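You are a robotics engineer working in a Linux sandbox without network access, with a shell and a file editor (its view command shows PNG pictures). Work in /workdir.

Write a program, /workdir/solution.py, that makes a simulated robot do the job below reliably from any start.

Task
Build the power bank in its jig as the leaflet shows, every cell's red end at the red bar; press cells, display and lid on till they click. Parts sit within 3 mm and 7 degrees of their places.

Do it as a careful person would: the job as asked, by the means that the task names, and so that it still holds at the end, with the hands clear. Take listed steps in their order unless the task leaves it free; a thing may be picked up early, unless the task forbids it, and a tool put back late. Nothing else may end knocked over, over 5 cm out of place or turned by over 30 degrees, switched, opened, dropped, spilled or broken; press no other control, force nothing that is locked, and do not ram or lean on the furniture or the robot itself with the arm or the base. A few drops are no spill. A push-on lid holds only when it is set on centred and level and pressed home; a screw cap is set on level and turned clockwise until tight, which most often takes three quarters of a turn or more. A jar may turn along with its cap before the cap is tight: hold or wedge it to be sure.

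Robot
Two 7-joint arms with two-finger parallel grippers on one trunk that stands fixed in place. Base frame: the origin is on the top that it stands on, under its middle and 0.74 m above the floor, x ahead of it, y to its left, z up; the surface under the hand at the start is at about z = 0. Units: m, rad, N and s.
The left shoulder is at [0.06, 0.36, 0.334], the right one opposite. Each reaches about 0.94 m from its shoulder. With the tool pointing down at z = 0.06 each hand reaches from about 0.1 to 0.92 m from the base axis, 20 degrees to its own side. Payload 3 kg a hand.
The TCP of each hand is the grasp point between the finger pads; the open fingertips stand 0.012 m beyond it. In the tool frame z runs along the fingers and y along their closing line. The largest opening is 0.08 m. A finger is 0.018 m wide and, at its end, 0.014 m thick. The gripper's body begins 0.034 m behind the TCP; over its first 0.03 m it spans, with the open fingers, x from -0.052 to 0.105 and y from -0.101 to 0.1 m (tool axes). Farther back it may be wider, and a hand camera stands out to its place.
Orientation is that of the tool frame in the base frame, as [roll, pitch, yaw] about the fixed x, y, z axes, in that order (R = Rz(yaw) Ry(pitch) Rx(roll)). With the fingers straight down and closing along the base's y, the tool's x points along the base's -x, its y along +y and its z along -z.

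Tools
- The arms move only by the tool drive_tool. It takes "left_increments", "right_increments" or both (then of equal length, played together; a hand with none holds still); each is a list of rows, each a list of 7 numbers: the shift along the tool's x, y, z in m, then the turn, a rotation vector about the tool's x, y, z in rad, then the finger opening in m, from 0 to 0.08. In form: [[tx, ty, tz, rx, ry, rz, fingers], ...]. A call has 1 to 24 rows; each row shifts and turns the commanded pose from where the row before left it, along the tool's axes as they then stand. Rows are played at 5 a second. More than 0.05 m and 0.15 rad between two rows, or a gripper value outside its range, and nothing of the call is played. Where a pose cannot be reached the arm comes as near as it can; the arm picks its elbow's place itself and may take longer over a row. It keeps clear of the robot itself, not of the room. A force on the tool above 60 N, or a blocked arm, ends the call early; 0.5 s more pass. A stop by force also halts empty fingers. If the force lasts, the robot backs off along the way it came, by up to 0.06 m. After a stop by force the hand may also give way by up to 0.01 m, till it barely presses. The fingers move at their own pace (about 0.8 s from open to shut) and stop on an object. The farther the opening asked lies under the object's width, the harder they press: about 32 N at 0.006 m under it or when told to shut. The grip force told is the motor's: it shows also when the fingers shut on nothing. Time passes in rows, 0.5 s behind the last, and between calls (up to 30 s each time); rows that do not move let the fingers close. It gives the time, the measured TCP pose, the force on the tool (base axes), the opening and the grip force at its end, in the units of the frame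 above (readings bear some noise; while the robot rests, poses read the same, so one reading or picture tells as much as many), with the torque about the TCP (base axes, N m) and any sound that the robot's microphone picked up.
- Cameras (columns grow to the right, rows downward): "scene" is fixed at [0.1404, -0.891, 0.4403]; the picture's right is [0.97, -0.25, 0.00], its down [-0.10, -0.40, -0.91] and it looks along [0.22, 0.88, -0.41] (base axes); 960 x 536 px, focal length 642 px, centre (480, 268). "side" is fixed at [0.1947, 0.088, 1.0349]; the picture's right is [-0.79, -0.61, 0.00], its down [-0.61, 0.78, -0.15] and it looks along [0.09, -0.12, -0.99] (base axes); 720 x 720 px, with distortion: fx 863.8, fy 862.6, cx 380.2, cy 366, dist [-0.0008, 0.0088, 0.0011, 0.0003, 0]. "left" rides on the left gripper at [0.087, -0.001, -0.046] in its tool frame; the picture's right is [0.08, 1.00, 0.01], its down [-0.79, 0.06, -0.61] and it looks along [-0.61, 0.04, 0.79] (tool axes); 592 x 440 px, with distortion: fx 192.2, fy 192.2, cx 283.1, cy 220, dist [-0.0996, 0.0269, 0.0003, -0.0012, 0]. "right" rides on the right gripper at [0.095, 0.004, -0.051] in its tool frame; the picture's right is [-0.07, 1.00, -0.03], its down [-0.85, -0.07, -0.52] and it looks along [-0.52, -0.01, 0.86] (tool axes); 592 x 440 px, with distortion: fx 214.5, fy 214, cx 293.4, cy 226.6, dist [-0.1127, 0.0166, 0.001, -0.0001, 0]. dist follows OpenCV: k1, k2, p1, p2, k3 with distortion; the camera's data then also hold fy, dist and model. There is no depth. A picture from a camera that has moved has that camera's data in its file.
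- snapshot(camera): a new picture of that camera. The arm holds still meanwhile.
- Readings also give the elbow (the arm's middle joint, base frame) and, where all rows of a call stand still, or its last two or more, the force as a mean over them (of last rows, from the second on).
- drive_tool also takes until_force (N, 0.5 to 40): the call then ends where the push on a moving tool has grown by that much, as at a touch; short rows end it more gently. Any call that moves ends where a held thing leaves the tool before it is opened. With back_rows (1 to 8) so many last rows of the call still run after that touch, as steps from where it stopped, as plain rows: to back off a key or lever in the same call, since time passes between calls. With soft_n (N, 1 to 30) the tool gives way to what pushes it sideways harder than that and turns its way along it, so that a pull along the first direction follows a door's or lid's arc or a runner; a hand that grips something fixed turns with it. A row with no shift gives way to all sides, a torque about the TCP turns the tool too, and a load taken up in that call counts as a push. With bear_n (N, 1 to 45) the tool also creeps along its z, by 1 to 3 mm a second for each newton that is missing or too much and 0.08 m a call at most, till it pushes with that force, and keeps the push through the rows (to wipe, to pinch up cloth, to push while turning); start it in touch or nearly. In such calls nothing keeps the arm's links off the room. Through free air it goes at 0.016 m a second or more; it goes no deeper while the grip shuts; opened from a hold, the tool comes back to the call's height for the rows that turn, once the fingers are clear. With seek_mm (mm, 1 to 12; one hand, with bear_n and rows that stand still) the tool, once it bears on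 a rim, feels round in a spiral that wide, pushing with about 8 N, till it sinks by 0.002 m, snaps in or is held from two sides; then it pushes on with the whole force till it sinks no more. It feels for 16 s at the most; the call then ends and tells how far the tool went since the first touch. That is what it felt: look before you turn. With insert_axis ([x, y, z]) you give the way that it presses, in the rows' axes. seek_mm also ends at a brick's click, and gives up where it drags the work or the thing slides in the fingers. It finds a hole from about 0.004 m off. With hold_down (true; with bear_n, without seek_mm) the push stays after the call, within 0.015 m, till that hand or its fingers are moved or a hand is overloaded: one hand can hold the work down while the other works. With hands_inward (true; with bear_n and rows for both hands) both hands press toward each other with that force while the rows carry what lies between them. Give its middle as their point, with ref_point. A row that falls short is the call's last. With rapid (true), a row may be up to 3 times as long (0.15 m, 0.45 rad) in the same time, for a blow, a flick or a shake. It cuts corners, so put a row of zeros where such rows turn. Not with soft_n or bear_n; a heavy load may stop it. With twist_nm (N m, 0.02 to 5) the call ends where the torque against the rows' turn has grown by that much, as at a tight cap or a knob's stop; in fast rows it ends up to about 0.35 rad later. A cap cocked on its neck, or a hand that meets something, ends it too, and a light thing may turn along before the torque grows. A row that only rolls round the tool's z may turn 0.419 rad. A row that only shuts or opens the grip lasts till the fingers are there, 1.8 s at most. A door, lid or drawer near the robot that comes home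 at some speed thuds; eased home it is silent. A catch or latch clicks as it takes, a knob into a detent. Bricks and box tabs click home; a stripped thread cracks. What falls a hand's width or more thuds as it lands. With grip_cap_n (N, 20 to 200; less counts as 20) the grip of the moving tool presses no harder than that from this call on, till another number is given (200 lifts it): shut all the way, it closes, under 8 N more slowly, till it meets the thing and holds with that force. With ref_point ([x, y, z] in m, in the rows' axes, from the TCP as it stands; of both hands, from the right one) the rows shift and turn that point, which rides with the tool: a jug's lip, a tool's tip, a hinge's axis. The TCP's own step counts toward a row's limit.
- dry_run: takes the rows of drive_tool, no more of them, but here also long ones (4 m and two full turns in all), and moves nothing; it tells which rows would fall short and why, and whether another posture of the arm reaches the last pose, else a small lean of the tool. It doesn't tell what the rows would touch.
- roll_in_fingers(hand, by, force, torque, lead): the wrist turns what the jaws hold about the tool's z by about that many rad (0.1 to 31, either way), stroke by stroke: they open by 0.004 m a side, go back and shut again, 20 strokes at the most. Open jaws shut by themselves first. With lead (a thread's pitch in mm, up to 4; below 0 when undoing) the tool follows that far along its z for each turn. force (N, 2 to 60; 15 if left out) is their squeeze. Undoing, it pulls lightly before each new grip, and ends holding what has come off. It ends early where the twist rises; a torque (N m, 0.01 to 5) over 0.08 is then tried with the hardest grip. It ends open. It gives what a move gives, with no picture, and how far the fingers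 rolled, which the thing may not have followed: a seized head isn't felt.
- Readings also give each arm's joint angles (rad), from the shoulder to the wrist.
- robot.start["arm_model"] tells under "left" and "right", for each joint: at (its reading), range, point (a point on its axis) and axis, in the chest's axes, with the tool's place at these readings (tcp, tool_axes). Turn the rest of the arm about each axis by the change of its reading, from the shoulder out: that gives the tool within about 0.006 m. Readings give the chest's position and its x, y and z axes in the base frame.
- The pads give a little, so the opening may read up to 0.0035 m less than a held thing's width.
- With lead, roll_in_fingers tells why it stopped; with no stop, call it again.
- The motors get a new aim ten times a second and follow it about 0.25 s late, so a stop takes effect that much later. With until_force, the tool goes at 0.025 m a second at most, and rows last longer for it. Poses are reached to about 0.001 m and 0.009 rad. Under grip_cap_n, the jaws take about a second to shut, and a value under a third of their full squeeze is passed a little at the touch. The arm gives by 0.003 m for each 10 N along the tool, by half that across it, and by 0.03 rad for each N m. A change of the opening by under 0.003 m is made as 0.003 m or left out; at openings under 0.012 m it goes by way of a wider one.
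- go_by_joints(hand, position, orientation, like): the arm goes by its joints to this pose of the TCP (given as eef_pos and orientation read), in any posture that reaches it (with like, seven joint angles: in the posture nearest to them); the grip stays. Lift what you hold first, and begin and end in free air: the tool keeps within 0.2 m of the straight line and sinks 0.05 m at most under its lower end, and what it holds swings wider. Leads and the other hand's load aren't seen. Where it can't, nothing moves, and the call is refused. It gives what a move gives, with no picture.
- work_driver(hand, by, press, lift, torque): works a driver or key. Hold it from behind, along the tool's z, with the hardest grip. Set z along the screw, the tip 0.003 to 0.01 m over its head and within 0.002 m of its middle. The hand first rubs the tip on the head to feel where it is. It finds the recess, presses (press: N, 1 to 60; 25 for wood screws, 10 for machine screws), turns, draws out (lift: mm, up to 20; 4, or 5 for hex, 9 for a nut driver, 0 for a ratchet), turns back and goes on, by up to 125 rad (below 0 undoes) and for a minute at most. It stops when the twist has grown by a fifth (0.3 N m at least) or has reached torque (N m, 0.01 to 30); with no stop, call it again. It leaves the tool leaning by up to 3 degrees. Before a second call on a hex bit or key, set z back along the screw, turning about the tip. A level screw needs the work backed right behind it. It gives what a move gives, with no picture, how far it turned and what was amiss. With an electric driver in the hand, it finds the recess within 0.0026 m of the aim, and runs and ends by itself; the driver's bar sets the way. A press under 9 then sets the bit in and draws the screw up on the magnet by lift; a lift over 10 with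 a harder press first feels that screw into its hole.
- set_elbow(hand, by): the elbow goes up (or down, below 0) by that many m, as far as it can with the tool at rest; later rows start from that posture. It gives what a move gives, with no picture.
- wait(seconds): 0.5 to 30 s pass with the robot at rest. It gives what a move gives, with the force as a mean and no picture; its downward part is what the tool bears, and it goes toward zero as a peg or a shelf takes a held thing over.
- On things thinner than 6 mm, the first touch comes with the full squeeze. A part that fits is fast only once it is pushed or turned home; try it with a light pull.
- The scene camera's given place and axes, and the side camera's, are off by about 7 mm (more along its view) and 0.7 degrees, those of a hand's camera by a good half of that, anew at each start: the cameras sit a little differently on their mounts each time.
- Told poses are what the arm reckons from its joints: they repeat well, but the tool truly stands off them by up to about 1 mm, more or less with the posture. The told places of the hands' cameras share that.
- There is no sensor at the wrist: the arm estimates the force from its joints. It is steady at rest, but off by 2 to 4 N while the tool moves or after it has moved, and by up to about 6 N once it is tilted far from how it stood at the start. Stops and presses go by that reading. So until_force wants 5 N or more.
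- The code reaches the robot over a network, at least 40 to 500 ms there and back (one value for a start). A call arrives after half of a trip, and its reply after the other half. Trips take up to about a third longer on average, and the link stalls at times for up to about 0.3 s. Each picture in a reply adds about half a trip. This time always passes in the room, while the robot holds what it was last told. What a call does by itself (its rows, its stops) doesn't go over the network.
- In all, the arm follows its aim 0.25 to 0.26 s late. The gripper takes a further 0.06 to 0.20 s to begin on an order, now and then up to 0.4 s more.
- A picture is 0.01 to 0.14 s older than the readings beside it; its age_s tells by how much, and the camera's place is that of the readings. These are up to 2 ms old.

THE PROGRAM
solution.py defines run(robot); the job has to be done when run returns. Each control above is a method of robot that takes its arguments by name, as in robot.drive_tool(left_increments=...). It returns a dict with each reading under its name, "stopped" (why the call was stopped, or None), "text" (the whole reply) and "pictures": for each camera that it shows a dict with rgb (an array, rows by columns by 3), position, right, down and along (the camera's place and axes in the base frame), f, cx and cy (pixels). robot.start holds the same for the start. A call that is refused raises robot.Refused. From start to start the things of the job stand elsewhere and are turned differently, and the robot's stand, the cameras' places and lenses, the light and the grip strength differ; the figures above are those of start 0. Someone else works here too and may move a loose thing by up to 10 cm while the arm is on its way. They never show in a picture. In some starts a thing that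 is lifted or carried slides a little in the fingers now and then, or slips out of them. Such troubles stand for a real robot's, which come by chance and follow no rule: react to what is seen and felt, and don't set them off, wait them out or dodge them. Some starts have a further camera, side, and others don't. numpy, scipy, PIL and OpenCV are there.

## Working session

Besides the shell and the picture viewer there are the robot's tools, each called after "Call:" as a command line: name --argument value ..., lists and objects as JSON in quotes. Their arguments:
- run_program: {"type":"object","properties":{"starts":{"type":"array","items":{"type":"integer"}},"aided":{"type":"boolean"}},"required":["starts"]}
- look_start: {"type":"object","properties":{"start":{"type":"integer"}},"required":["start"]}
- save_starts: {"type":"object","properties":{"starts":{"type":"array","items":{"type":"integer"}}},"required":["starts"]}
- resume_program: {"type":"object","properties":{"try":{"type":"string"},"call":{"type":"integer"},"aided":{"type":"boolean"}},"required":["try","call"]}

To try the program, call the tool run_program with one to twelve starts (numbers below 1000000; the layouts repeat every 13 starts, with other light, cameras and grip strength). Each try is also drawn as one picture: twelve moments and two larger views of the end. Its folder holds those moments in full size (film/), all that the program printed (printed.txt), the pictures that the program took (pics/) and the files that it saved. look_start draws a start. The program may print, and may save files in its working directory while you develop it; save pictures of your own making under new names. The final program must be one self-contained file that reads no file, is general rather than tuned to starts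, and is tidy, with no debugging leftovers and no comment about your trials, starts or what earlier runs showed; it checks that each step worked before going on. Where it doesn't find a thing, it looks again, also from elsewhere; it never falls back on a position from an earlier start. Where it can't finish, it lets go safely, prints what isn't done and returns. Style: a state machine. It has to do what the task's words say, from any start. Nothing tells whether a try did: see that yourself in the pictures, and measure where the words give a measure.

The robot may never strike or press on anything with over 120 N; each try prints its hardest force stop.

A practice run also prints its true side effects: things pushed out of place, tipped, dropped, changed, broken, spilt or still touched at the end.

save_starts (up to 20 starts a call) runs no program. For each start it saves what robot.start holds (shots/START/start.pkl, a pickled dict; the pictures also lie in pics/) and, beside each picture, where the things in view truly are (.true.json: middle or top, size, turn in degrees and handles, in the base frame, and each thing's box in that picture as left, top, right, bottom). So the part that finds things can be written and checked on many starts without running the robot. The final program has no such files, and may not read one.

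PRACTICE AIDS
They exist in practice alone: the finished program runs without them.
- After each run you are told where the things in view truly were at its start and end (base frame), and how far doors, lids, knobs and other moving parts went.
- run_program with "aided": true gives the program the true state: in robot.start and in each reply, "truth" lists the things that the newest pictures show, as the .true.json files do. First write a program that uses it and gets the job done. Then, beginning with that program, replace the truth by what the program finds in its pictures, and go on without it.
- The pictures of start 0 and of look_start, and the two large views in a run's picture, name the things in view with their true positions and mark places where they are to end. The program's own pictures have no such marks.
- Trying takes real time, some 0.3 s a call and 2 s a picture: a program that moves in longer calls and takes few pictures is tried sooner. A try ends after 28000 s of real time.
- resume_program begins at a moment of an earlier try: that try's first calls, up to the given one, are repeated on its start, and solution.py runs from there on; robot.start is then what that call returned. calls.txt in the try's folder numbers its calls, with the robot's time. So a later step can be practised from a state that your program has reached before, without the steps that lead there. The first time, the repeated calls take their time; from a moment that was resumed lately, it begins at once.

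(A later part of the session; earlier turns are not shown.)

```bash
cd /workdir; sed -n 1,60p runs/037_start139/log.txt | cut -c1-220; sed -n 1,260p src/g_job.py
```

```text
  scale 0.9765 level -2.83 missing [] [('leaflet', array([506.,  11.])), ('neighbours', array([ 546., -478.]))] [288.2    8.64   4.99   0.     0.   -85.68]
== step 0 shell call 118 t 250 cpu 33 mb 278
    [119] unwind from [-1.29 -0.29  2.31  2.69  0.57  0.35 -2.54]
    sight [139, 142] [ 0.24  0.34 -0.39  0.    0.    0.01] [0.93 0.98] foot 0.00
    sight [139, 142, 146] [-0.02 -0.01  0.    0.   -0.    0.  ] [0.94 0.98 0.71] foot 0.00
    sides approach shell [0.88 0.   0.51 0.  ]
    home 1 [-0.17  0.13  0.26 -1.94  1.27  1.44]
  approach left grip 25 at -13 cost 2.3 drop 0.0 [159.   1.  16.] [-0.04  0.2  -2.94] [ 0.02 -0.2   0.08]
    [148] feel [-0.81  0.21  0.11] z 15.69 F [ 0.1  1.2 -1.2] gap 27.80
  grasp gap-width -1.21 hold [ -3.54 -12.69 -18.34 -11.57  -0.   -90.  ]
  bring hold change [-0.06 -0.   -0.   -0.    0.    0.11]
    home 3 [ 0.32 -0.01 -0.17 -4.57  0.73 -0.32]
    [159] feel [ 0.02 -0.01  4.07] z 27.71 F [-1.6  2.3  3.7] gap 23.30
    [160] feel [ 0.42 -0.01  4.07] z 27.71 F [-0.2  0.1 -1.3] gap 23.30
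  bring hold change [ 0.04 -0.    0.    0.   -0.   -0.02]
    home 3 [ 0.08 -0.06 -0.07  1.46 -1.83 -2.83]
    [168] feel [-0.51  0.38  7.16] z 30.81 F [-0.1  1.7 -0.5] gap 23.30
  bring hold change [-0.12 -0.   -0.   -0.    0.    0.03]
    home 1 [-0.09 -0.06 -0.15  0.06  5.09  0.41]
    [174] feel [0.41 0.29 6.89] z 30.51 F [-1.5  1.5  0.1] gap 23.30
  bring hold change [-0.06  0.   -0.   -0.    0.    0.1 ]
    home 4 [ 0.04 -0.01 -0.13 -5.46  4.65 -0.54]
    [183] feel [-0.01 -0.41  7.4 ] z 31.01 F [ 0.7  2.8 -0.1] gap 23.30
  bring hold change [ 0.06  0.    0.   -0.   -0.    0.11]
    home 1 [ 0.12 -0.21  0.06  5.29  0.48  0.53]
    [189] feel [-0.04  0.69  4.  ] z 27.61 F [-1.   1.2  0.3] gap 23.30
    [190] feel [-0.04  0.79  3.9 ] z 27.51 F [-2.3  1.8  1.4] gap 23.30
  !! insert [191] the shell doesn't go in
    [194] unwind from [-1.35 -0.35  2.36  2.72 -0.08  0.15  1.18]
    [209] heard: thud / stopped in row 3 (left hand): the held thing left the tool; the commanded pose is now the measured one
  !! recover [209] the left arm was stopped: stopped in row 3 (left hand): the held thing left the tool; the commanded pose is now the measured one
  recover -> next_step
== step 0 shell call 213 t 383 cpu 35 mb 278
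    stray shell [216] within 190: [355.23 201.1   29.75] tilt 2 share 0.87 TRUE 7s
    stray shell [228] within 25: [355.44 201.05  29.32] tilt 2 share 0.90 TRUE 8s
  search -> next_step
== step 0 shell call 237 t 426 cpu 50 mb 278
    sight [241, 244] [-0.28 -0.01  0.13 -0.    0.09  0.01] [0.89 0.97] foot 17.22
    sight [241, 244, 247] [ 0.04  0.02 -0.02 -0.   -0.04 -0.  ] [0.91 0.97 0.89] foot 17.27
    sides approach shell [0.93 0.   0.54 0.  ]
    home 2 [ 0.05 -0.25 -0.01 -0.11 -2.39 -1.07]
  approach left grip 25 at -13 cost 0.8 drop 0.0 [359. 213.  37.] [ 0.04 -0.01 -0.3 ] [ 0.   -0.    0.08]
    [250] feel [ 0.1  -0.18 -0.31] z 36.93 F [-0.1  0.9  0.5] gap 28.10
  grasp gap-width -1.21 hold [ -0.1  -12.69 -18.36  -0.09  -0.   -90.  ]
  bring hold change [-0.19 -0.03 -0.   -0.    0.    0.05]
    home 2 [ 0.04 -0.19  0.17  0.25  1.38  1.94]
    [259] feel [0.55 0.01 1.  ] z 24.35 F [-0.6  1.6 -0.4] gap 23.30
    verdict True [0.62 0.65] felt True share 0.98
    sides check shell [0.98 0.   0.6  0.  ]
== step 1 red bar call 267 t 472 cpu 51 mb 278
    sight [271, 274] [ 0.12 -0.29  1.08 -0.   -0.    0.04] [0.92 0.87] foot 3.60
    sight [271, 274, 277] [ 0.04  0.02 -0.   -0.    0.   -0.03] [0.9  0.87 0.95] foot 3.59
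    sides approach red bar [ 0.92  0.96  0.89 -0.96]
    home 1 [ 0.39  0.48 -0.52 -4.17  0.97  4.  ]
  approach left grip 2 at -36 cost 1.1 drop 0.0 [444. 266.  25.] [-0.   0.  -1.5] [ 0.   -0.   -1.49]
    [279] feel [ 0.39  0.57 -0.03] z 24.65 F [ 0.3  3.1 -0.5] gap 14.40
  grasp gap-width -1.25 hold [ 35.73  -0.   -23.35   0.    -0.26  -0.  ]
  bring hold change [-0.06  0.02 -0.   -0.    0.   -0.02]
    home 1 [-0.06 -0.09 -0.65  0.23  1.37  0.22]
    [287] feel [ 0.34 -0.19  0.2 ] z 30.65 F [-0.3  1.7  0.9] gap 1.00


# ------------------------------------------------------------------------------------------- the job

# Places of the camera for the left hand (x, y, yaw, pitch); those of the right hand mirror them.
OVERVIEW = [(370, 370, 0, 0.45), (370, 210, 0, 0.45), (370, 50, 0, 0.45), (220, 20, -0.9, 0.45),
            (200, 130, -0.6, 0.55), (300, 250, 0, 0.58), (300, 380, 0, 0.58)]
ORBIT = [(0.5, 0), (0.5, 0.5), (-0.5, 0.5), (-0.5, 0), (-1.5, 0), (-1.5, 0.5), (-2.5, 0.3), (-2.5, 0)]
CLOSE_UP = [(0, -50), (0, 50), (1, 40), (1, -30), (2, -50), (2, 50)]    # quarter turns, place along the jig
OVERVIEW_HEIGHT = 260
HEIGHTS = (70, 140, 230, 330)   # at which a hand may cross the bench
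NEAR = np.array([0.1, 0.1, 0.1, 3])     # poses whose columns differ by less count as one
# Where a part is tried in its seat, one place after another.
PECKS = [(0, 0), (0, -0.7), (0, 0.7), (0.7, 0), (-0.7, 0), (0.7, -0.7), (-0.7, 0.7), (0.7, 0.7), (-0.7, -0.7),
         (0, -1.6), (0, 1.6), (1.6, 0), (-1.6, 0)]
HOVER = 7       # how far short of a part the fingertips stop for a last look
STAND_OFF = 100     # from where a hand comes straight at a part that the other one holds
FIRMEST = 46    # N
PATIENCE = 40   # fresh starts and setbacks that one step may take


def squared(hold, grip, scale):
    """A part's pose in tool axes once the pads have turned it square and pushed it to the middle."""
    across = hold[:3, :3] @ grip.across
    pivot = carry(hold, scale * np.array(grip.at) + 3 * grip.side)
    return pose(pivot * (1, 0, 1), turn_between(across, np.sign(across[1]) * Y)) @ pose(-pivot) @ hold


def nearest_same(kind, target, to):
    """Of the poses that leave a part as it is at the target, the one that is turned least from another."""
    if kind in ("cell", *ROUND):
        axis = 1 if kind == "cell" else 2
        return nudged(to, np.r_[target[:3, 3] - to[:3, 3], turn_between(to[:3, axis], target[:3, axis])])
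    return min((target @ same for same in SAME.get(kind, SPINS[:1])), key=lambda T: np.linalg.norm(difference(T, to)[3:]))


class Job:
    """The state machine: each state is a method that returns the next one."""

    def __init__(self, robot):
        self.robot = robot
        self.arms = [Arm(robot, name) for name in ("right", "left")]
        self.bench = Bench(self.arms)
        self.steps = list(STEPS)
        self.part = self.move = self.hold = self.aside = self.lost = None
        self.effort = self.pecks = self.presses = self.mishaps = 0
        self.felt_home = self.looked_under = False
        self.tried, self.missed = [], []

    def run(self):
        state = self.start
        while state:
            try:
                state = state()
            except (Setback, self.robot.Refused, ValueError, IndexError) as trouble:
                print(f"Setback: {trouble}")
                self.effort += 1
                last = state in (self.give_up, self.finish)
                state = None if last else self.recover if self.effort < PATIENCE else self.give_up

    # Getting about

    def arc(self, start, goal, height, outward):
        """Stops from one pose to another at some height: straight up and across, or out along the fingers and round."""
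        legs = []
        for end in (start, goal):
            away = -end[:3, 2] if outward and end[2, 2] < -0.3 else Z
            free = pose(away / away[2] * max(0, self.bench.level + HEIGHTS[0] - end[2, 3])) @ end
            ahead = np.clip(440 - backed(free, WRIST_BACK)[0, 3], 0, outward)
            legs.append([end, free, pose((ahead, 0, max(0, self.bench.level + height - free[2, 3]))) @ free])
        return legs[0][1:] + legs[1][::-1]

    def room_for(self, arm):
        """A function that tells how clear of everything the hand and what it holds are at a pose."""
        points = hand_points(arm.opening)
        held = self.part if self.hold is not None and arm is self.arm else None
        if held:
            points = np.r_[points, carry(self.hold, skin(held.scale * held.shape.solids, 8))]
        hands = [hand_at(other.aim, other.gap) for other in self.arms if other is not arm]
        return lambda tool: self.bench.clearance(carry(tool, points), held, hands)

    def clear_arcs(self, arm, start, goal):
        """The lowest arc of each kind that is clear of everything, the least cramped first."""
        def cramp(outward):
            stops = self.arc(start, goal, HEIGHTS[0], outward)
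            return round(arm.cramp(stops[:1] + arm.between(stops[0], stops[1:-1], 60, 0.5)) / 5)

        room = self.room_for(arm)
        for outward in sorted((0, 170, 70), key=cramp):
            for height in HEIGHTS:
                stops = self.arc(start, goal, height, outward)
                needed = np.clip(room(stops[0]), min(0, room(start)), 9) - 1
                if all(room(tool) > needed for tool in [stops[0], *arm.between(stops[0], stops[1:-1], 30, 0.25)]):
                    yield stops
                    break

    def way(self, arm, goal, move=None):
        """Stops that take the hand to a pose from which it can go on with a move; None if there are none."""
        for stops in self.clear_arcs(arm, arm.aim, goal):
            onwards = ([move.pick, *rest] for rest in self.clear_arcs(arm, move.pick, move.place)) if move else [()]
            if any(arm.reaches(*stops, *onward) for onward in onwards):
                return stops
        return None

    def go(self, goal, arm=None, **options):
        arm = arm or self.arm
        if not (stops := self.way(arm, goal)):
            self.unwind(arm)
        if not (stops := stops or self.way(arm, goal)):
            raise Setback(f"the {arm.name} hand has no clear way")
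        arm.drive(*stops[:-1], *arm.between(stops[-2], [goal], 8)[-5:], stride=45 if self.hold is None else 30, **options)
        if np.linalg.norm(difference(arm.pose, goal) * (1, 1, 1, 100, 100, 100)) > 2.5:
            arm.aim = arm.pose
            arm.drive(goal, **options)

    def park(self, arm):
        place = tool_pose((370, 460 * arm.side, 380), -arm.side * np.pi / 2)
        if np.linalg.norm(difference(arm.aim, place)) > 5:
            if arm.twisted:
                self.unwind(arm)
            self.go(place, arm)

    def unwind(self, arm):
        """Brings an arm back to its plain posture, by its joints, once the hand has risen clear."""
        room = self.room_for(arm)
        for _ in range(16):
            clear = all(room(arm.tool_at(joints)) > 8 for joints in arm.back_to_plain(0.05))
            if clear and arm.take_postures(arm.back_to_plain(0.2)[1:]):
                return
            arm.feel(pose(25 * unit((330, 200 * arm.side, 450) - arm.aim[:3, 3])) @ arm.aim, until_force=2 * TOUCH)

    def use(self, arm):
        self.park(self.arms[arm is self.arms[0]])
        self.arm = arm
        if arm.twisted:
            self.unwind(arm)

    def look_from(self, eye, yaw, pitch, target=None):
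        """A picture from a place, or from as near to it as the hand gets with the target in sight."""
        arm = self.arm
        inward = unit((300 * X - eye) * (1, 1, 0))
        ways = itertools.product((pitch, 0.6), (0, 50, 120), (0, 40, 80, 140, 220), (0, 0.8, -0.8, 1.6, -1.6))
        tools = [arm.eye_at(eye + higher * Z + aside * inward, yaw + turn, lean) for lean, higher, aside, turn in ways]
        for tool in sorted(tools, key=lambda tool: target is not None and not arm.sees(tool, target)):
            if arm.strain(tool) < 1 and not arm.cramped(tool) and self.bench.clearance(carry(tool, hand_points(WIDEST))) > 8:
                if stops := self.way(arm, tool):
                    arm.drive(*stops, rest=1)
                    return arm.look()
        raise Setback("no place to look from")

    def look_round(self, place, yaw):
        """Pictures of a place from both sides."""
        side = carry(pose(turn=yaw * Z), 70 * Y)
        eyes = [np.r_[place[:2], self.bench.level + 145] + way * side for way in (1, -1)]
        eyes.sort(key=lambda eye: np.linalg.norm(eye - self.arm.aim[:3, 3]))
        return [self.look_from(eye, yaw, 0.4, place) for eye in eyes]

    def look_over(self, place, radius, height, pitch):
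        """Pictures of a place from four sides, by the nearer hand."""
        self.use(max(self.arms, key=lambda arm: arm.side * place[1] + 100 * (arm is self.arm)))
        return [self.look_from(place + (*aside, height), self.arm.easy_yaw(place), pitch, place) for aside in circle(radius)[::3]]

    # What the states share

    @property
    def step(self):
        return self.steps[0]

    @property
    def base(self):
        return next(thing for thing in self.bench.parts if thing.kind == self.step.base)

    @property
    def seat(self):
        if self.aside is not None:
            return self.aside
        return self.base.pose @ pose(self.bench.scale * np.array(self.step.at))

    @property
    def seated_tool(self):
        """The tool's pose when the part that it holds is in its seat."""
        return nearest_same(self.part.kind, self.seat, self.move.place @ self.hold) @ inverse(self.hold)

    @property
    def yaw(self):
        return self.arm.coordinates(self.arm.aim)[6]

    def overview(self, arm):
        """Pictures of the arm's half of the bench, from other places at each new attempt."""
        self.use(arm)
        shift = np.r_[circle(30)[5 * self.effort % 12], -40] if self.bench.jig else 0
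        return [self.look_from(np.array([x, y * arm.side, OVERVIEW_HEIGHT]) + shift, yaw * arm.side, pitch)
                for x, y, yaw, pitch in OVERVIEW]

    def refit_assembly(self, views):
        """The shell has some play in the jig and takes the other parts along; the board has some of its own."""
        for thing in self.bench.built:
            if thing.kind in ("shell", "board"):
                before = thing.pose
                fit(thing, views, stiffness((0.3, 0.3, 0.01), (1e-4, 1e-4, 0.005)), others=self.bench.parts, reaches=(2, 1.5, 1.5))
                for other in self.bench.built[1:] if thing.kind == "shell" else ():
                    other.pose = thing.pose @ inverse(before) @ other.pose

    def sight(self, part, views, span):
        """Fits a resting part to fresh pictures. Tells whether they, and the newest above all, bear it out."""
        others, expected, rated = self.bench.parts, part.pose, []
        for reach, count in ((span, 5), (3.5 * span, 10)):
            part.pose = expected
            slide(part, views, lattice((reach, count), (reach, count), (span / 2, 1), (0, 0), (0, 0), (span / 80, 1)), others)
            if span > 1:
                fit(part, views, stiffness((3, 3, 3), (0.1, 0.1, 0.1)), others=others, reaches=(3, 2))
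                slide_lengthwise(part, views, others)
            fit(part, views, stiffness((3, 3, 3), (0.1, 0.1, 0.1)), others=others, reaches=(3, 2, 1.5))
            settle(part, views, others)
            rated.append((min(agreement(part, views, others)[0], 2 * agreement(part, views[-1:], others)[0]), part.pose))
            if rated[0][0] > 0.65:
                break
        share, part.pose = rated[-1] if rated[-1][0] > rated[0][0] + 0.1 else rated[0]
        part.pose = self.bench.rested(part)
        return share > 0.4

    def mind_ends(self, views):
        part = self.part
        if part.kind in ROUND and ends_mistaken(part, views):
            part.pose = part.turned(np.pi * X).pose
            part.shape = (SHAPES if part.upright else FALLEN_SHAPES)[part.kind]
            raise Setback(f"the {part.kind} is the other way up")
        if part.kind in TWO_WAYS and not part.fallen and sides_mistaken(part, views, self.bench.parts):
            part.pose = part.turned(np.pi * Z).pose
            raise Setback(f"the {part.kind} is the other way round")

    def trace(self, lost, views, within):
        """Adds a lost part to the loose ones, if the pictures show it and a close look bears that out."""
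        bench = self.bench
        for _ in range(3):
            found = bench.missing(lost.kind) and bench.find_stray(lost, views, within)
            if not found:
                return
            if sure := bench.find_stray(found, self.look_over(found.middle, 55, 105, 0.1), 25):
                return bench.loose.append(sure)
            bench.doubted += [found] * STRIKES

    def off_seat(self, part):
        """How far a part's corners are from their places, sideways and upward."""
        off = part.corners() - part.at(nearest_same(part.kind, self.seat, part.pose)).corners()
        return np.linalg.norm(off[:, :2], axis=1).max(), off[:, 2].max()

    def in_seat(self, part):
        sideways, upward = self.off_seat(part)
        return sideways < 2.5 and upward < (9 if part.kind == "cell" else 3.5 if part.kind in PRESSES else 2.2)

    def moves(self, part):
        if part.fallen and self.aside is None:
            return rescues(self.bench, self.arms, part, self.seat)
        return moves(self.bench, self.arms, part, self.seat, LEANS if self.aside is None else ROUGH_LEANS)

    def went_wrong(self, move):
        """Whether a move has been tried, or the fingers have missed twice from much the same places."""
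        misses = sum(abs(move.pick[:3, 1] @ old[:3, 1]) > 0.95 and np.linalg.norm((move.pick - old) @ (0, 0, TIP, 1)) < 6
```

View /workdir/v/a.png

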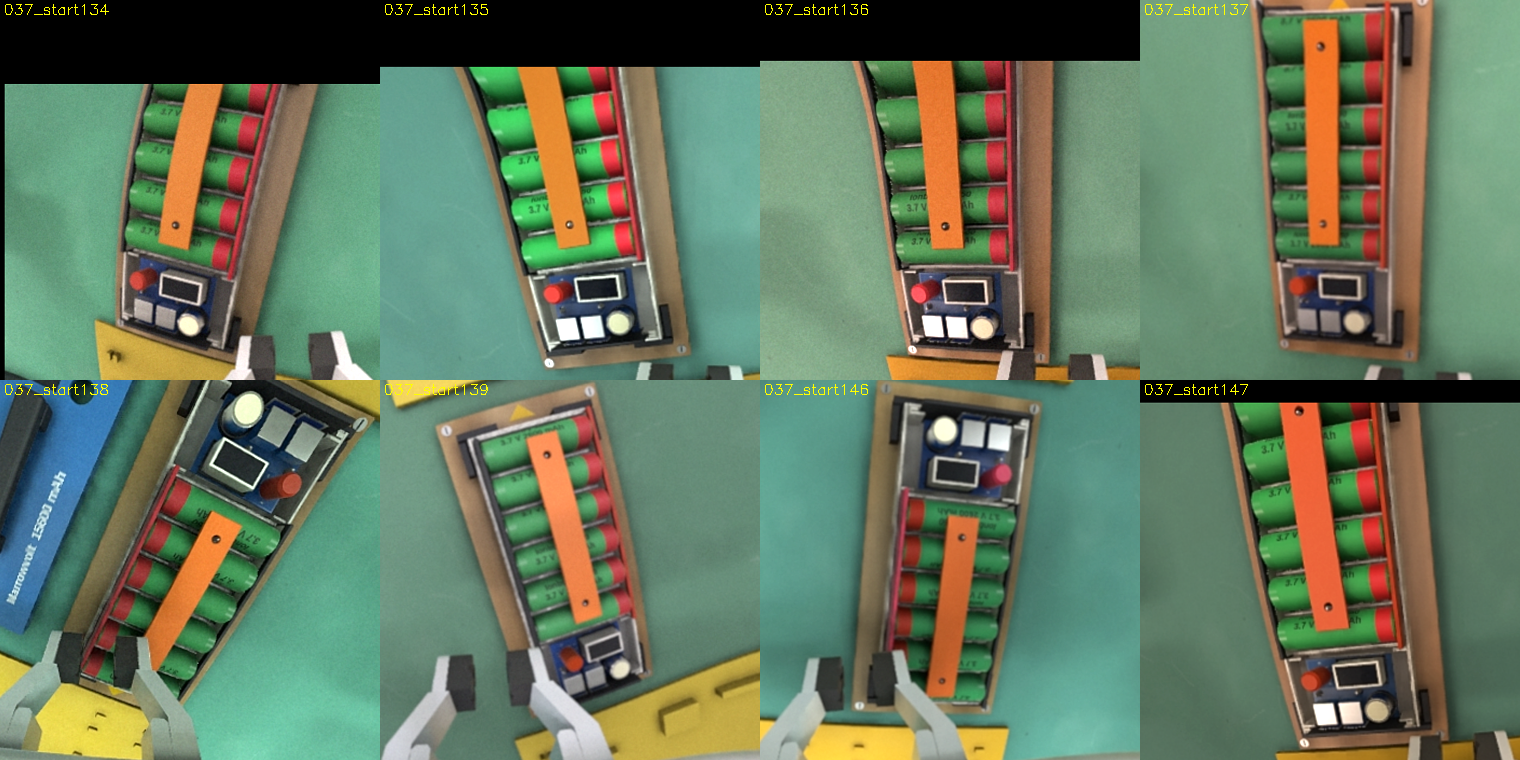

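```bash
cd /workdir; sed -n 260,650p src/g_job.py
```

```text
        misses = sum(abs(move.pick[:3, 1] @ old[:3, 1]) > 0.95 and np.linalg.norm((move.pick - old) @ (0, 0, TIP, 1)) < 6
                     for old in self.missed)
        return misses > 1 or any(move.arm is old.arm and np.allclose(move.pick / NEAR, old.pick / NEAR, atol=1) for old in self.tried)

    def choose_move(self, choices):
        """Picks the best of these ways to move the part that hasn't just gone wrong. Tells whether there is one."""
        for move in choices:
            if not self.went_wrong(move):
                self.use(move.arm)
                if self.way(move.arm, backed(move.pick, bite(self.part, move.grip) + HOVER), move):
                    self.move = move
                    self.tried.append(move)
                    return True
        return False

    def measure_hold(self):
        """Looks at the part in the fingers. A small one counts as slid only once it has touched too soon."""
        if not self.holding():
            raise Setback(f"the {self.part.kind} isn't in the fingers")
        view = self.arm.look()
        steady, slid = (self.part.at(view.tool @ self.hold) for _ in range(2))
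        axes, lever = view.tool[:3, :3], slid.pose[:3, 3] - carry(view.tool, (TIP - 3) * Z)
        fit(steady, [view], stiffness((0.4, 0.3, 0.01), (1e-4, 1e-4, 0.01), axes), reaches=(1.5, 1.5))
        slide(slid, [view], np.array([np.r_[np.cross(turn * axes[:, 1], lever) - (down + 2) * Z, turn * axes[:, 1]]
                                      for down, turn in lattice((6, 12), (min(0.2, 10 / slid.radius), 8))]))
        fit(slid, [view], stiffness((0.4, 0.3, 1), (1e-4, 0.03, 0.01), axes), reaches=(2, 1.5, 1.5))
        plain = agreement(slid, [view])[0] > max(agreement(steady, [view])[0] + 0.2, 0.45)
        self.part.pose = (slid if plain and (self.pecks or slid.radius > 90) else steady).pose
        self.hold = inverse(view.tool) @ self.part.pose

    def holding(self):
        return self.hold is not None and self.arm.grips(self.width)

    @property
    def width(self):
        return self.part.scale * self.move.grip.width

    def let_go(self, by=LET_GO):
        arm = self.arm
        self.part.pose, self.hold = arm.pose @ self.hold, None
        arm.drive(opening=max(self.width, arm.gap) + 2 * by, rest=2)
        arm.drive(raised(arm.aim, 6), raised(arm.aim, 22), stride=6)

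    @property
    def clicked(self):
        return any(arm.clicked for arm in self.arms)

    def bear_down(self):
        """Pushes ever harder, without drifting sideways, till a step after the click or up to the firmest push."""
        arm, start = self.arm, self.arm.pose
        give = Z + unit((start[:3, 3] - arm.shoulder) * (1, 1, 0)) / 4     # the way in which the arm yields
        for _ in range(20):
            clicked, step = self.clicked, np.clip((FIRMEST - arm.force[2]) / 6, 1.2, 2.5)
            stopped = arm.feel(pose(difference(start, arm.pose)[:3] * (0.5, 0.5, 0) - step * give) @ arm.aim, stride=1.3)
            skids = np.linalg.norm(difference(start, arm.pose)[:2]) > 3
            if stopped or skids or arm.force[2] > (10 if clicked else FIRMEST):
                return

    def take_over(self, move, hand):
        """Closes the fingers on the part that another hand holds out. Returns the part's pose in their axes."""
        arm, part = move.arm, Thing(self.part.kind, self.part.pose, self.part.scale)
        planned, views = part.pose, []
        self.go(backed(move.pick, STAND_OFF), arm, opening=opening_for(move.grip, part.scale), rest=2)
        for back in (45, 12, 8):
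            views.append(arm.look())
            fit(part, views, stiffness((1.2, 1.2, 1.2), (0.015, 0.015, 0.015)), planned, [hand], (3, 2, 1.5))
            pick = nudged(move.pick, difference(part.pose @ inverse(planned) @ move.pick, move.pick) * (1, 1, 1, 0, 0, 0))
            arm.drive(backed(pick, back), stride=12, rest=2)
            arm.aim = arm.pose
        arm.feel(pick, stride=2, until_force=TOUCH + 2)
        arm.drive(opening=0, rest=2)
        if not arm.grips(part.scale * move.grip.width):
            raise Setback(f"the other hand didn't close on the {part.kind}")
        return squared(nearest_same(part.kind, inverse(arm.look().tool) @ part.pose, move.hold), move.grip, part.scale)

    def choose_aside(self):
        """Picks a free place for the part in hand, to lie as it did. Tells whether there is one."""
        move, self.move = self.move, self.move._replace(place=self.move.pick) if self.part.fallen else self.move
        for self.aside in itertools.islice(self.bench.free_places(self.part.at(self.move.place @ self.hold)), 8):
            room = self.bench.clearance(carry(self.seated_tool, hand_points(self.width + 2 * LET_GO)), self.part)
            if room > 0.5 and self.way(self.arm, raised(self.seated_tool, 20)):
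                return True
        self.aside, self.move = None, move
        return False

    def lose(self, why="isn't where it was"):
        """Strikes off the part in hand, so that it is looked for afresh."""
        self.bench.loose = [thing for thing in self.bench.loose if thing is not self.part]
        self.bench.doubted.append(self.part.at(self.part.pose))
        self.lost = self.part
        return Setback(f"the {self.part.kind} {why}")

    # The states

    def start(self):
        for arm in self.arms:
            x, y, z = arm.aim[:3, 3]
            arm.drive(raised(arm.aim, max(0, 330 - z)), tool_pose((410, y, 340)), opening=WIDEST)
        return self.survey

    def survey(self):
        bench, views, rigs = self.bench, [], [arm.rig for arm in self.arms]
        for arm in self.arms:
            views += self.overview(arm)
            for yaw, pitch in ORBIT:
                arm.drive(arm.eye_at(310 * X, yaw * arm.side, pitch, 240), rest=1)
                views.append(arm.look())
            balance_colours(arm.rig, views)
        calibrate_by_landmarks(views, rigs)
        bench.plan = Plan(views, bench.level + 10)
        bench.find_fixtures(bench.plan)
        bench.loose = []
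        bench.find_jig(bench.plan)
        if not bench.jig:
            raise Setback("the jig isn't in sight")
        calibrate_by_edges([bench.jig], views, rigs)
        bench.measure()
        bench.find_parts(bench.plan)
        for arm in self.arms[::-1]:
            self.use(arm)
            for quarters, along in CLOSE_UP:
                tool = tool_pose(bench.jig.place((along, 0, 62)), heading(bench.jig.pose[:3, 1]) - arm.side * quarters * np.pi / 2)
                views.append(self.look_from(carry(tool, arm.rig.camera[:3, 3]), arm.coordinates(tool)[6], 0))
        calibrate_by_edges([thing for thing in bench.parts if thing.kind in ("jig", "shell", "lid", "board")], views, rigs)
        bench.measure()
        for thing in bench.parts:
            thing.pose = levelled(thing)
        return self.next_step

    def next_step(self):
        bench, self.aside, self.felt_home = self.bench, None, False
        self.effort += 1
        if not self.steps or self.effort > PATIENCE:
            return self.give_up if self.steps else self.finish
        wanted = [thing for thing in bench.loose if thing.kind == self.step.kind]
        if self.lost or not wanted:
            return self.search if self.lost else self.search_widely
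        for self.part in filter(self.in_seat, wanted):
            if self.presses < 2:
                return self.check
        for self.part in bench.in_the_way(wanted[0].at(self.seat)):
            if self.part not in wanted:
                return self.make_room
            wanted = [self.part]
        for self.part in sorted(wanted, key=lambda thing: next((move.cost for move in self.moves(thing)), 99)):
            if self.choose_move(self.moves(self.part)):
                return self.approach
        return self.make_room

    def make_room(self):
        """Lays a part that is in the way or hard to grip on a free place; else a thing that crowds it; else drags it out."""
        bench, wanted, seat = self.bench, self.part, self.seat

        def suits(thing):
            tools = [(move.arm, thing.pose @ inverse(self.part.pose) @ move.pick) for move in picks]
            reached = any(arm.strain(tool) < 0.7 and bench.clearance(carry(tool, HAND_SKIN)) > 1 for arm, tool in tools)
            onward = rescues(bench, self.arms, thing, seat) if thing.fallen else moves(bench, self.arms, thing, seat, LEANS[:3])
            return reached and (thing.kind != self.step.kind or thing.leans or any(onward))

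        gaps = {thing: thing.distances(wanted.corners()).min() for thing in bench.loose if thing is wanted or not topples(thing)}
        for self.part in sorted(gaps, key=lambda thing: (topples(thing), thing is not wanted, gaps[thing])):
            picks = gaps[self.part] < 35 and list(itertools.islice(moves(bench, self.arms, self.part, None, ROUGH_LEANS), 10))
            for self.aside in itertools.islice(bench.free_places(self.part, suits), 6 if picks else 0):
                if self.choose_move(self.moves(self.part)):
                    return self.approach
        self.part, self.aside = wanted, None
        if not topples(wanted) and self.choose_move(drags(bench, self.arms, wanted)):
            return self.approach
        self.tried, self.missed, self.presses = [], [], 0
        raise self.lose("lies where no hand gets at it")

    def search(self):
        """Looks for a lost part round the place where it was last seen."""
        bench, lost, self.lost = self.bench, self.lost, None
        views = self.look_over(np.r_[lost.middle[:2], bench.level], 75, 200, 0.4)
        bench.forget_moved(views)
        self.trace(lost, views, 190)
        bench.find_parts(Plan(views, bench.level + 10))
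        return self.search_widely if bench.missing(self.step.kind) else self.next_step

    def search_widely(self):
        """Looks for a missing part all over the bench. One that hasn't been seen at all may lie under the lid."""
        bench, kind = self.bench, self.step.kind
        bench.plan = Plan([view for arm in self.arms for view in self.overview(arm)], bench.level + 10)
        bench.loose = [thing for thing in bench.loose if agreement(thing, bench.plan.views, bench.parts)[0] > 0.25]
        bench.find_parts(bench.plan)
        lid = next((thing for thing in bench.loose if thing.kind == "lid" and not self.looked_under), None)
        seen = self.part is not None and self.part.kind == kind
        if seen or not lid:
            self.trace(self.part if seen else Thing(kind, raised(self.seat, 50), bench.scale), bench.plan.views, np.inf)
        if any(thing.kind == kind for thing in bench.loose):
            return self.next_step
        if lid:
            self.part = lid
            return self.make_room
        bench.doubted, bench.earlier, self.looked_under = [], [], False
        raise Setback(f"no {kind} is in sight")

    def approach(self):
        arm, part, planned = self.arm, self.part, self.part.pose

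        def confirmed_pick(span):
            expected = part.at(part.pose)
            if not self.sight(part, views, span):
                self.bench.doubted += [expected] * 2
                raise self.lose()
            return nearest_same(part.kind, part.pose, planned) @ inverse(planned) @ self.move.pick

        views = self.look_round(part.middle, arm.coordinates(self.move.pick)[6])
        back = bite(part, self.move.grip) + HOVER
        self.go(backed(confirmed_pick(4), back), opening=opening_for(self.move.grip, part.scale), rest=2)
        if not self.width:
            return self.drag
        views.append(arm.look())
        self.move = self.move._replace(pick=confirmed_pick(1))
        self.mind_ends(views)
        arm.home_in(backed(self.move.pick, back - 3), [TIP * Z], 0.8)
        return self.grasp

    def drag(self):
        arm, move = self.arm, self.move
        arm.feel(raised(arm.aim, -10), stride=1.5, until_force=TOUCH)
        pressed = raised(arm.aim, -2)
        arm.feel(pressed, pose(difference(move.place, pressed)[:3] * (1, 1, 0)) @ pressed, stride=3, until_force=4 * TOUCH)
        arm.drive(raised(arm.aim, 20), stride=5)
        self.lose()
        return self.next_step

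    def grasp(self):
        arm, part, move = self.arm, self.part, self.move
        depth = bite(part, move.grip)
        self.missed.append(move.pick)
        arm.feel(backed(move.pick, min(0, depth - 2)), stride=min(3, depth + 0.5), until_force=TOUCH + 2)
        if np.linalg.norm(difference(arm.pose, move.pick)[:3]) > 2:
            raise self.lose("has something beside it that the fingers met")
        arm.drive(opening=0, rest=2)
        tool = arm.look().tool
        self.hold = squared(nearest_same(part.kind, inverse(tool) @ part.pose, move.hold), move.grip, part.scale)
        if not self.holding():
            raise Setback(f"the fingers didn't close on the {part.kind}")
        self.missed.pop()
        self.pecks = self.presses = self.mishaps = 0
        arm.drive(raised(arm.aim, 16), stride=4)
        return self.bring

    def bring(self):
        if self.part.fallen and self.aside is None:
            return self.hand_over
        self.go(raised(self.seated_tool, self.step.entry + 15 if self.aside is None else 20), rest=1)
        self.measure_hold()
        return self.insert if self.aside is None else self.lay_aside

    def hand_over(self):
        """A part that had fallen over is held out to the other hand, which takes it by its top."""
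        giver, part = self.arm, self.part
        taker = leaver = self.arms[giver is self.arms[0]]
        self.go(self.move.place, rest=2)
        self.measure_hold()
        try:
            for move in takeovers(self.bench, taker, part, self.seat, self.move._replace(place=giver.pose)):
                if (stops := self.way(taker, backed(move.pick, STAND_OFF))) and taker.reaches(*stops, move.pick):
                    self.hold = self.take_over(move, hand_at(giver.pose, giver.gap))
                    self.arm, self.move, part.shape, leaver = taker, move, SHAPES[part.kind], giver
                    return self.bring
            raise Setback(f"the other hand doesn't get at the {part.kind}")
        finally:
            leaver.feel(opening=leaver.gap + 3 * LET_GO, rest=2)
            leaver.feel(backed(leaver.aim, 10), backed(leaver.aim, STAND_OFF), stride=15)
            self.park(leaver)

    def lay_aside(self):
        """Sets the part down. The fingers open wider round a tiny one, which may cling to a pad."""
        self.arm.drive(raised(self.seated_tool, 6), stride=5)
        self.arm.feel(raised(self.seated_tool, -3), stride=1, until_force=TOUCH)
        self.let_go(LET_GO if self.part.radius > 20 else 4 * LET_GO)
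        if self.part.fallen or topples(self.part):
            self.lose()
        elif self.part.kind == "lid" and self.bench.missing(self.step.kind):
            self.lost, self.looked_under = Thing(self.step.kind, self.move.pick @ self.move.hold, self.bench.scale), True
        return self.next_step

    def insert(self):
        """Lowers the part till it touches. If that is too soon, it is lifted and tried a little to one side."""
        arm, part, step = self.arm, self.part, self.step
        tool = pose(self.seat[:3, :2] @ PECKS[self.pecks % len(PECKS)]) @ raised(self.seated_tool, self.move.drop)
        depth = max(step.entry * part.scale - self.move.drop, 0) + 1.5
        over = raised(tool, depth)
        arm.home_in(over, part.at(self.hold).corners(), 0.4)
        for force in (TOUCH, 2 * TOUCH):
            arm.feel(raised(arm.aim, tool[2, 3] - force / TOUCH - arm.aim[2, 3]), stride=1.5, rest=1, until_force=force)
            left = arm.pose[2, 3] - tool[2, 3]
            if left < step.slack or left < 0.55 * depth and (self.pecks > 8 or self.clicked):
                self.let_go()
                part.pose, self.felt_home = nearest_same(part.kind, self.seat, part.pose), left < 2.5
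                return self.press if part.kind in PRESSES else self.check
            if left > 0.55 * depth:
                break
        arm.drive(raised(arm.aim, over[2, 3] - arm.aim[2, 3]), stride=3)
        self.pecks += 1
        if self.pecks % 5 == 0:
            raise Setback(f"the {part.kind} doesn't go in")
        return self.bring

    def press(self):
        """Presses the part till it clicks, if it rests no higher than one that is set on well."""
        arm, part = self.arm, self.part
        self.presses += 1
        for at, gap in PRESSES[part.kind]:
            tool = min((tool_pose(carry(self.seat, part.scale * np.array(at)) + TIP * Z, heading(way * self.seat[:3, 0]))
                        for way in (1, -1)), key=lambda tool: abs(arm.coordinates(tool)[6] - self.yaw) + 9 * (arm.strain(tool) > 1))
            arm.drive(opening=gap, rest=1)
            self.go(raised(tool, 14))
            touched = arm.feel(raised(tool, -5), stride=2, until_force=TOUCH)
            if touched and self.in_seat(part.at(raised(self.seat, arm.pose[2, 3] - tool[2, 3] - 1))):
                self.bear_down()
            left = arm.pose[2, 3] - tool[2, 3]
            arm.drive(raised(tool, max(left, 9)), raised(tool, 25), stride=7)
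            self.felt_home = -2.5 < left < 2.8 and (self.clicked or self.presses > 1 and left < 0.5)
            if self.felt_home and left < 1.3:
                break
        return self.check

    def check(self):
        """Sees whether the part sits in its place. One that was felt to go home needs less proof."""
        part, bench = self.part, self.bench
        self.use(self.arm)
        views = self.look_round((self.seat[:3, 3] + bench.jig.middle) / 2, self.yaw)
        self.refit_assembly(views)
        part.pose = seat = nearest_same(part.kind, self.seat, part.pose)
        fit(part, views, stiffness((0.5, 0.5, 0.3), (0.01, 0.01, 0.01)), others=bench.parts, reaches=(2, 1.5, 1.5))
        share, sunk = agreement(part, views, bench.parts)[0], part.kind in ("cell", "port plate")
        if not self.felt_home or share < (0.15 if sunk else SURE):
            seen = self.sight(nearby := part.at(raised(seat, 3)), views, 6)
            if share < 0.55 or agreement(nearby, views, bench.parts)[0] > share + 0.1:
                part.pose = nearby.pose
                if not seen:
                    raise self.lose()
        if not self.in_seat(part):
            raise self.lose("sits askew")
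        if self.effort > 1:
            self.mind_ends(views)
        if part.kind in PRESSES and not self.felt_home:
            return self.press if self.presses < 2 else self.next_step
        has_play = part.kind in ("shell", "board")
        part.pose = pose((*part.pose[:2, 3], seat[2, 3]), heading(part.pose[:3, 0]) * Z) if has_play else seat
        bench.loose.remove(part)
        bench.built.append(part)
        bench.earlier = views
        self.steps.pop(0)
        self.effort, self.presses, self.tried, self.missed = 0, 0, [], []
        for arm in self.arms:
            arm.clicked = False
        return self.next_step

    def recover(self):
        """Gets clear after a setback and finds the state to go on from."""
        arm = self.arm
        if self.hold is not None and not self.holding():
            self.let_go()
            if self.aside is None and self.off_seat(self.part)[0] < 8:
                return self.check
            self.lose()
        arm.feel(raised(arm.aim, 20), stride=5)
        if not self.way(arm, arm.tool_at(PLAIN_POSTURE)):
            self.unwind(arm)
        self.use(arm)
        if self.hold is None:
            return self.next_step if self.bench.loose or self.bench.built else self.survey
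        if self.aside is None and self.pecks:
            self.refit_assembly(self.look_round(self.bench.jig.middle, self.yaw))
        self.mishaps += 1
        if self.mishaps % 3 == 0 and not topples(self.part):
            self.choose_aside()
        return self.bring

    def give_up(self):
        print("Not done:", ", ".join(step.kind for step in self.steps))
        if self.holding():
            if self.choose_aside():
                self.go(raised(self.seated_tool, 20))
            self.arm.feel(raised(self.arm.aim, self.bench.level + TIP - self.arm.aim[2, 3]), stride=1.5, until_force=TOUCH)
            self.let_go()
        return self.finish

    def finish(self):
        self.park(self.arm)


def run(robot):
    Job(robot).run()
```

```bash
cd /workdir; for r in runs/032_start126 runs/029_start100 runs/022_start74; do echo $r; sed -n 1,22p $r/log.txt | cut -c1-200; done; sed -n 150,215p runs/037_start139/calls.txt | cut -c1-200
```

```text
runs/032_start126
  scale 0.9773 level -2.54 missing [] [('leaflet', array([508., -11.])), ('neighbours', array([ 546., -480.]))] [288.16   8.91   5.28  -0.    -0.   -85.66]
== step 0 shell call 118 t 402 cpu 50 mb 267
    [119] unwind from [-1.28 -0.29  2.3   2.69  0.57  0.35 -2.53]
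    sight [139, 142] [ 0.51 -0.03 -0.33  0.   -0.    0.01] [0.98 0.99] foot 0.08
    sight [139, 142, 146] [-0.04 -0.03  0.05  0.    0.   -0.01] [0.98 0.99 0.78] foot 0.13
    home 2 [-0.02  0.05 -0.41  6.72  4.69  2.14]
  approach left grip 25 at -13 cost 2.3 drop 0.0 [159.   2.  16.] [-0.04  0.2  -2.94] [ 0.02 -0.2   0.08]
    [149] feel [ 0.05 -0.53 -0.78] z 15.23 F [ 0.9 -0.4 -0.4] gap 28.30
  grasp gap-width -1.13 hold [ -3.27 -12.7  -17.78 -11.81  -0.   -90.  ]
    [155] heard: thud / stopped in row 8 (left hand): the held thing left the tool; the commanded pose is now the measured one
  !! bring [155] the left arm was stopped: stopped in row 8 (left hand): the held thing left the tool; the commanded pose is now the measured one
    [160] unwind from [-1.31  0.4   2.3   2.65 -0.54  0.91  1.23]
  recover -> next_step
== step 0 shell call 173 t 456 cpu 51 mb 267
    stray shell [176] within 190: [266.48   7.    23.81] tilt 6 share 0.95 TRUE 7s
    stray shell [188] within 25: [266.59   7.01  23.46] tilt 6 share 0.97 TRUE 6s
  search -> next_step
== step 0 shell call 197 t 494 cpu 65 mb 267
    sight [203, 206] [-0.08  0.12  0.26  0.15  0.24 -0.02] [0.98 0.99] foot 8.30
    sight [203, 206, 209] [-0.   -0.01  0.13 -0.37 -0.06  0.  ] [0.98 0.99 0.95] foot 8.09
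    home 3 [-0.35  0.03  0.63  2.57 -2.11  0.66]
  approach right grip 25 at -13 cost 0.5 drop 0.0 [272.  19.  31.] [-0.    0.11  2.79] [-0.    0.    3.22]
runs/029_start100
  scale 0.9770 level -2.77 missing [] [('leaflet', array([508., -12.])), ('neighbours', array([ 546., -480.]))] [288.12   8.96   5.04  -0.     0.   -85.66]
== step 0 shell call 118 t 329 cpu 49 mb 280
    [119] unwind from [-1.26 -0.3   2.29  2.69  0.59  0.36 -2.55]
    sight [139, 142] [ 0.04  0.15  0.03 -0.    0.    0.02] [0.99 0.99] foot 0.51
    sight [139, 142, 146] [-0.01 -0.02 -0.14 -0.   -0.    0.01] [0.99 0.99 0.94] foot 0.37
    home 2 [ 0.15 -0.04  0.23  0.33  0.73  0.69]
  approach left grip 25 at -13 cost 2.3 drop 0.0 [159.   1.  16.] [-0.04  0.2  -2.94] [ 0.02 -0.2   0.08]
    [149] feel [ 0.58 -0.23  0.31] z 16.32 F [ 1.9 -1.6  0.7] gap 28.90
  grasp gap-width -1.02 hold [ -2.92 -12.7  -18.66 -11.59   0.   -90.  ]
  bring hold change [ 0.07  0.01  0.    0.   -0.   -0.05]
    home 4 [ 0.3   0.05 -0.24 -1.34  3.47 -3.77]
    [161] feel [0.01 0.06 3.8 ] z 27.72 F [1.2 0.4 0.9] gap 23.50
    [162] feel [ 0.51 -0.23 -0.01] z 23.92 F [-0.2  1.7  8. ] gap 23.50
    [165] feel [-0.67  0.16  0.26] z 66.98 F [ 1.3 -1.1  0.2] gap 28.60
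    [166] unwind from [-1.35 -0.28  2.3   2.75 -0.25  0.16  1.27]
    verdict True [0.6 0.6] felt True share 0.97
== step 1 red bar call 185 t 393 cpu 50 mb 280
    sight [189, 192] [-0.22 -0.49  1.98  0.    0.    0.27] [0.96 0.82] foot 3.78
    sight [189, 192, 195] [ 0.05 -0.02  0.03 -0.   -0.   -0.01] [0.96 0.8  0.93] foot 3.81
    home 2 [ 0.21 -0.62  0.49  1.35  3.92 -2.02]
  approach left grip 2 at -20 cost 0.7 drop 0.0 [445. 251.  25.] [-0.   0.  -1.5] [ 0.  -0.  -1.5]
    [198] feel [ 0.22 -0.33  0.08] z 25.03 F [ 0.6 -0.1  0.7] gap 14.30
runs/022_start74
  scale 0.9773 level -3.21 missing [] [('leaflet', array([507.,  11.])), ('neighbours', array([ 546., -477.]))] [288.44   8.96   4.61  -0.    -0.   -85.65]
== step 0 shell call 118 t 303 cpu 42 mb 275
    sight [124, 127] [-0.11  0.38  0.57 -0.    0.   -0.01] [0.99 0.99] foot 0.68
    sight [124, 127, 131] [-0.06  0.   -0.48  0.   -0.    0.02] [0.95 0.99 0.74] foot 0.20
    home 1 [-0.07  0.43  0.04  1.8   1.3  -0.34]
  approach left grip 25 at -13 cost 2.3 drop 0.0 [159.   1.  15.] [-0.04  0.2  -2.94] [ 0.02 -0.2   0.08]
    [133] feel [-0.01  0.54  0.46] z 15.86 F [ 0.3  0.7 -0.9] gap 28.50
  grasp gap-width -1.13 hold [ -2.64 -12.71 -18.36 -11.38   0.   -90.  ]
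    [139] heard: thud / stopped in row 10 (left hand): the held thing left the tool; the commanded pose is now the measured one
  !! bring [139] the left arm was stopped: stopped in row 10 (left hand): the held thing left the tool; the commanded pose is now the measured one
  recover -> check
    [142] feel [-0.27  0.23 -0.16] z 251.96 F [ 0.9 -0.6  0.3] gap 27.90
    [143] feel [ 0.    0.46 -0.27] z 271.86 F [-1.3 -1.   0.4] gap 27.90
    [144] feel [0.17 0.58 0.22] z 292.36 F [-1.   0.7  0.2] gap 27.90
    [145] feel [ 0.15  0.21 -0.39] z 311.76 F [-0.5 -0.4  1.7] gap 27.90
    [146] feel [-0.58  0.53 -0.21] z 331.96 F [-1.4 -1.1  0.1] gap 27.90
    [147] feel [-0.2   0.15 -0.42] z 351.76 F [ 1.2 -0.3 -1.4] gap 27.90
    [148] feel [-0.02  0.37  0.17] z 372.36 F [ 0.2 -1.6  0.5] gap 27.90
    [149] feel [-0.33  0.49 -0.25] z 391.96 F [0.2 1.8 1.4] gap 27.90
    [150] feel [-0.09  1.02 -0.35] z 411.85 F [ 0.1 -0.4  0.8] gap 27.90
    [151] feel [-0.56  0.79 -0.36] z 431.85 F [ 1.6 -0.8 -0.1] gap 27.90
  !! check [151] the left arm is cramped
150 218.0 s snapshot
151 219.7 s drive_tool
152 220.0 s dry_run
153 225.5 s drive_tool
154 230.1 s drive_tool
155 230.3 s snapshot
156 232.0 s drive_tool
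157 233.6 s drive_tool
158 235.1 s drive_tool
159 237.0 s drive_tool
160 238.7 s drive_tool
161 239.9 s drive_tool
162 240.1 s dry_run
163 242.3 s drive_tool
164 242.5 s snapshot
165 244.2 s drive_tool
166 245.8 s drive_tool
167 247.3 s drive_tool
168 248.8 s drive_tool
169 249.8 s drive_tool
170 250.0 s dry_run
171 252.2 s drive_tool
172 252.4 s snapshot
173 254.2 s drive_tool
174 255.8 s drive_tool
175 256.9 s drive_tool
176 257.1 s dry_run
177 259.3 s drive_tool
178 259.5 s snapshot
179 261.3 s drive_tool
180 262.8 s drive_tool
181 264.4 s drive_tool
182 265.9 s drive_tool
183 267.2 s drive_tool
184 268.2 s drive_tool
185 268.4 s dry_run
186 270.6 s drive_tool
187 270.8 s snapshot
188 272.5 s drive_tool
189 274.5 s drive_tool
190 276.0 s drive_tool
191 277.2 s drive_tool
192 278.7 s drive_tool
193 279.0 s dry_run
194 280.3 s go_by_joints
195 281.5 s go_by_joints
196 282.9 s go_by_joints
197 284.1 s go_by_joints
198 285.4 s go_by_joints
199 286.6 s go_by_joints
200 287.8 s go_by_joints
201 289.1 s go_by_joints
202 290.3 s go_by_joints
203 291.6 s go_by_joints
204 292.8 s go_by_joints
205 294.1 s go_by_joints
206 295.4 s go_by_joints
207 296.6 s go_by_joints
208 296.9 s dry_run
209 298.2 s drive_tool
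210 299.7 s drive_tool
211 301.3 s drive_tool
212 302.8 s drive_tool
213 303.1 s dry_run
214 303.3 s dry_run
215 306.4 s drive_tool
```

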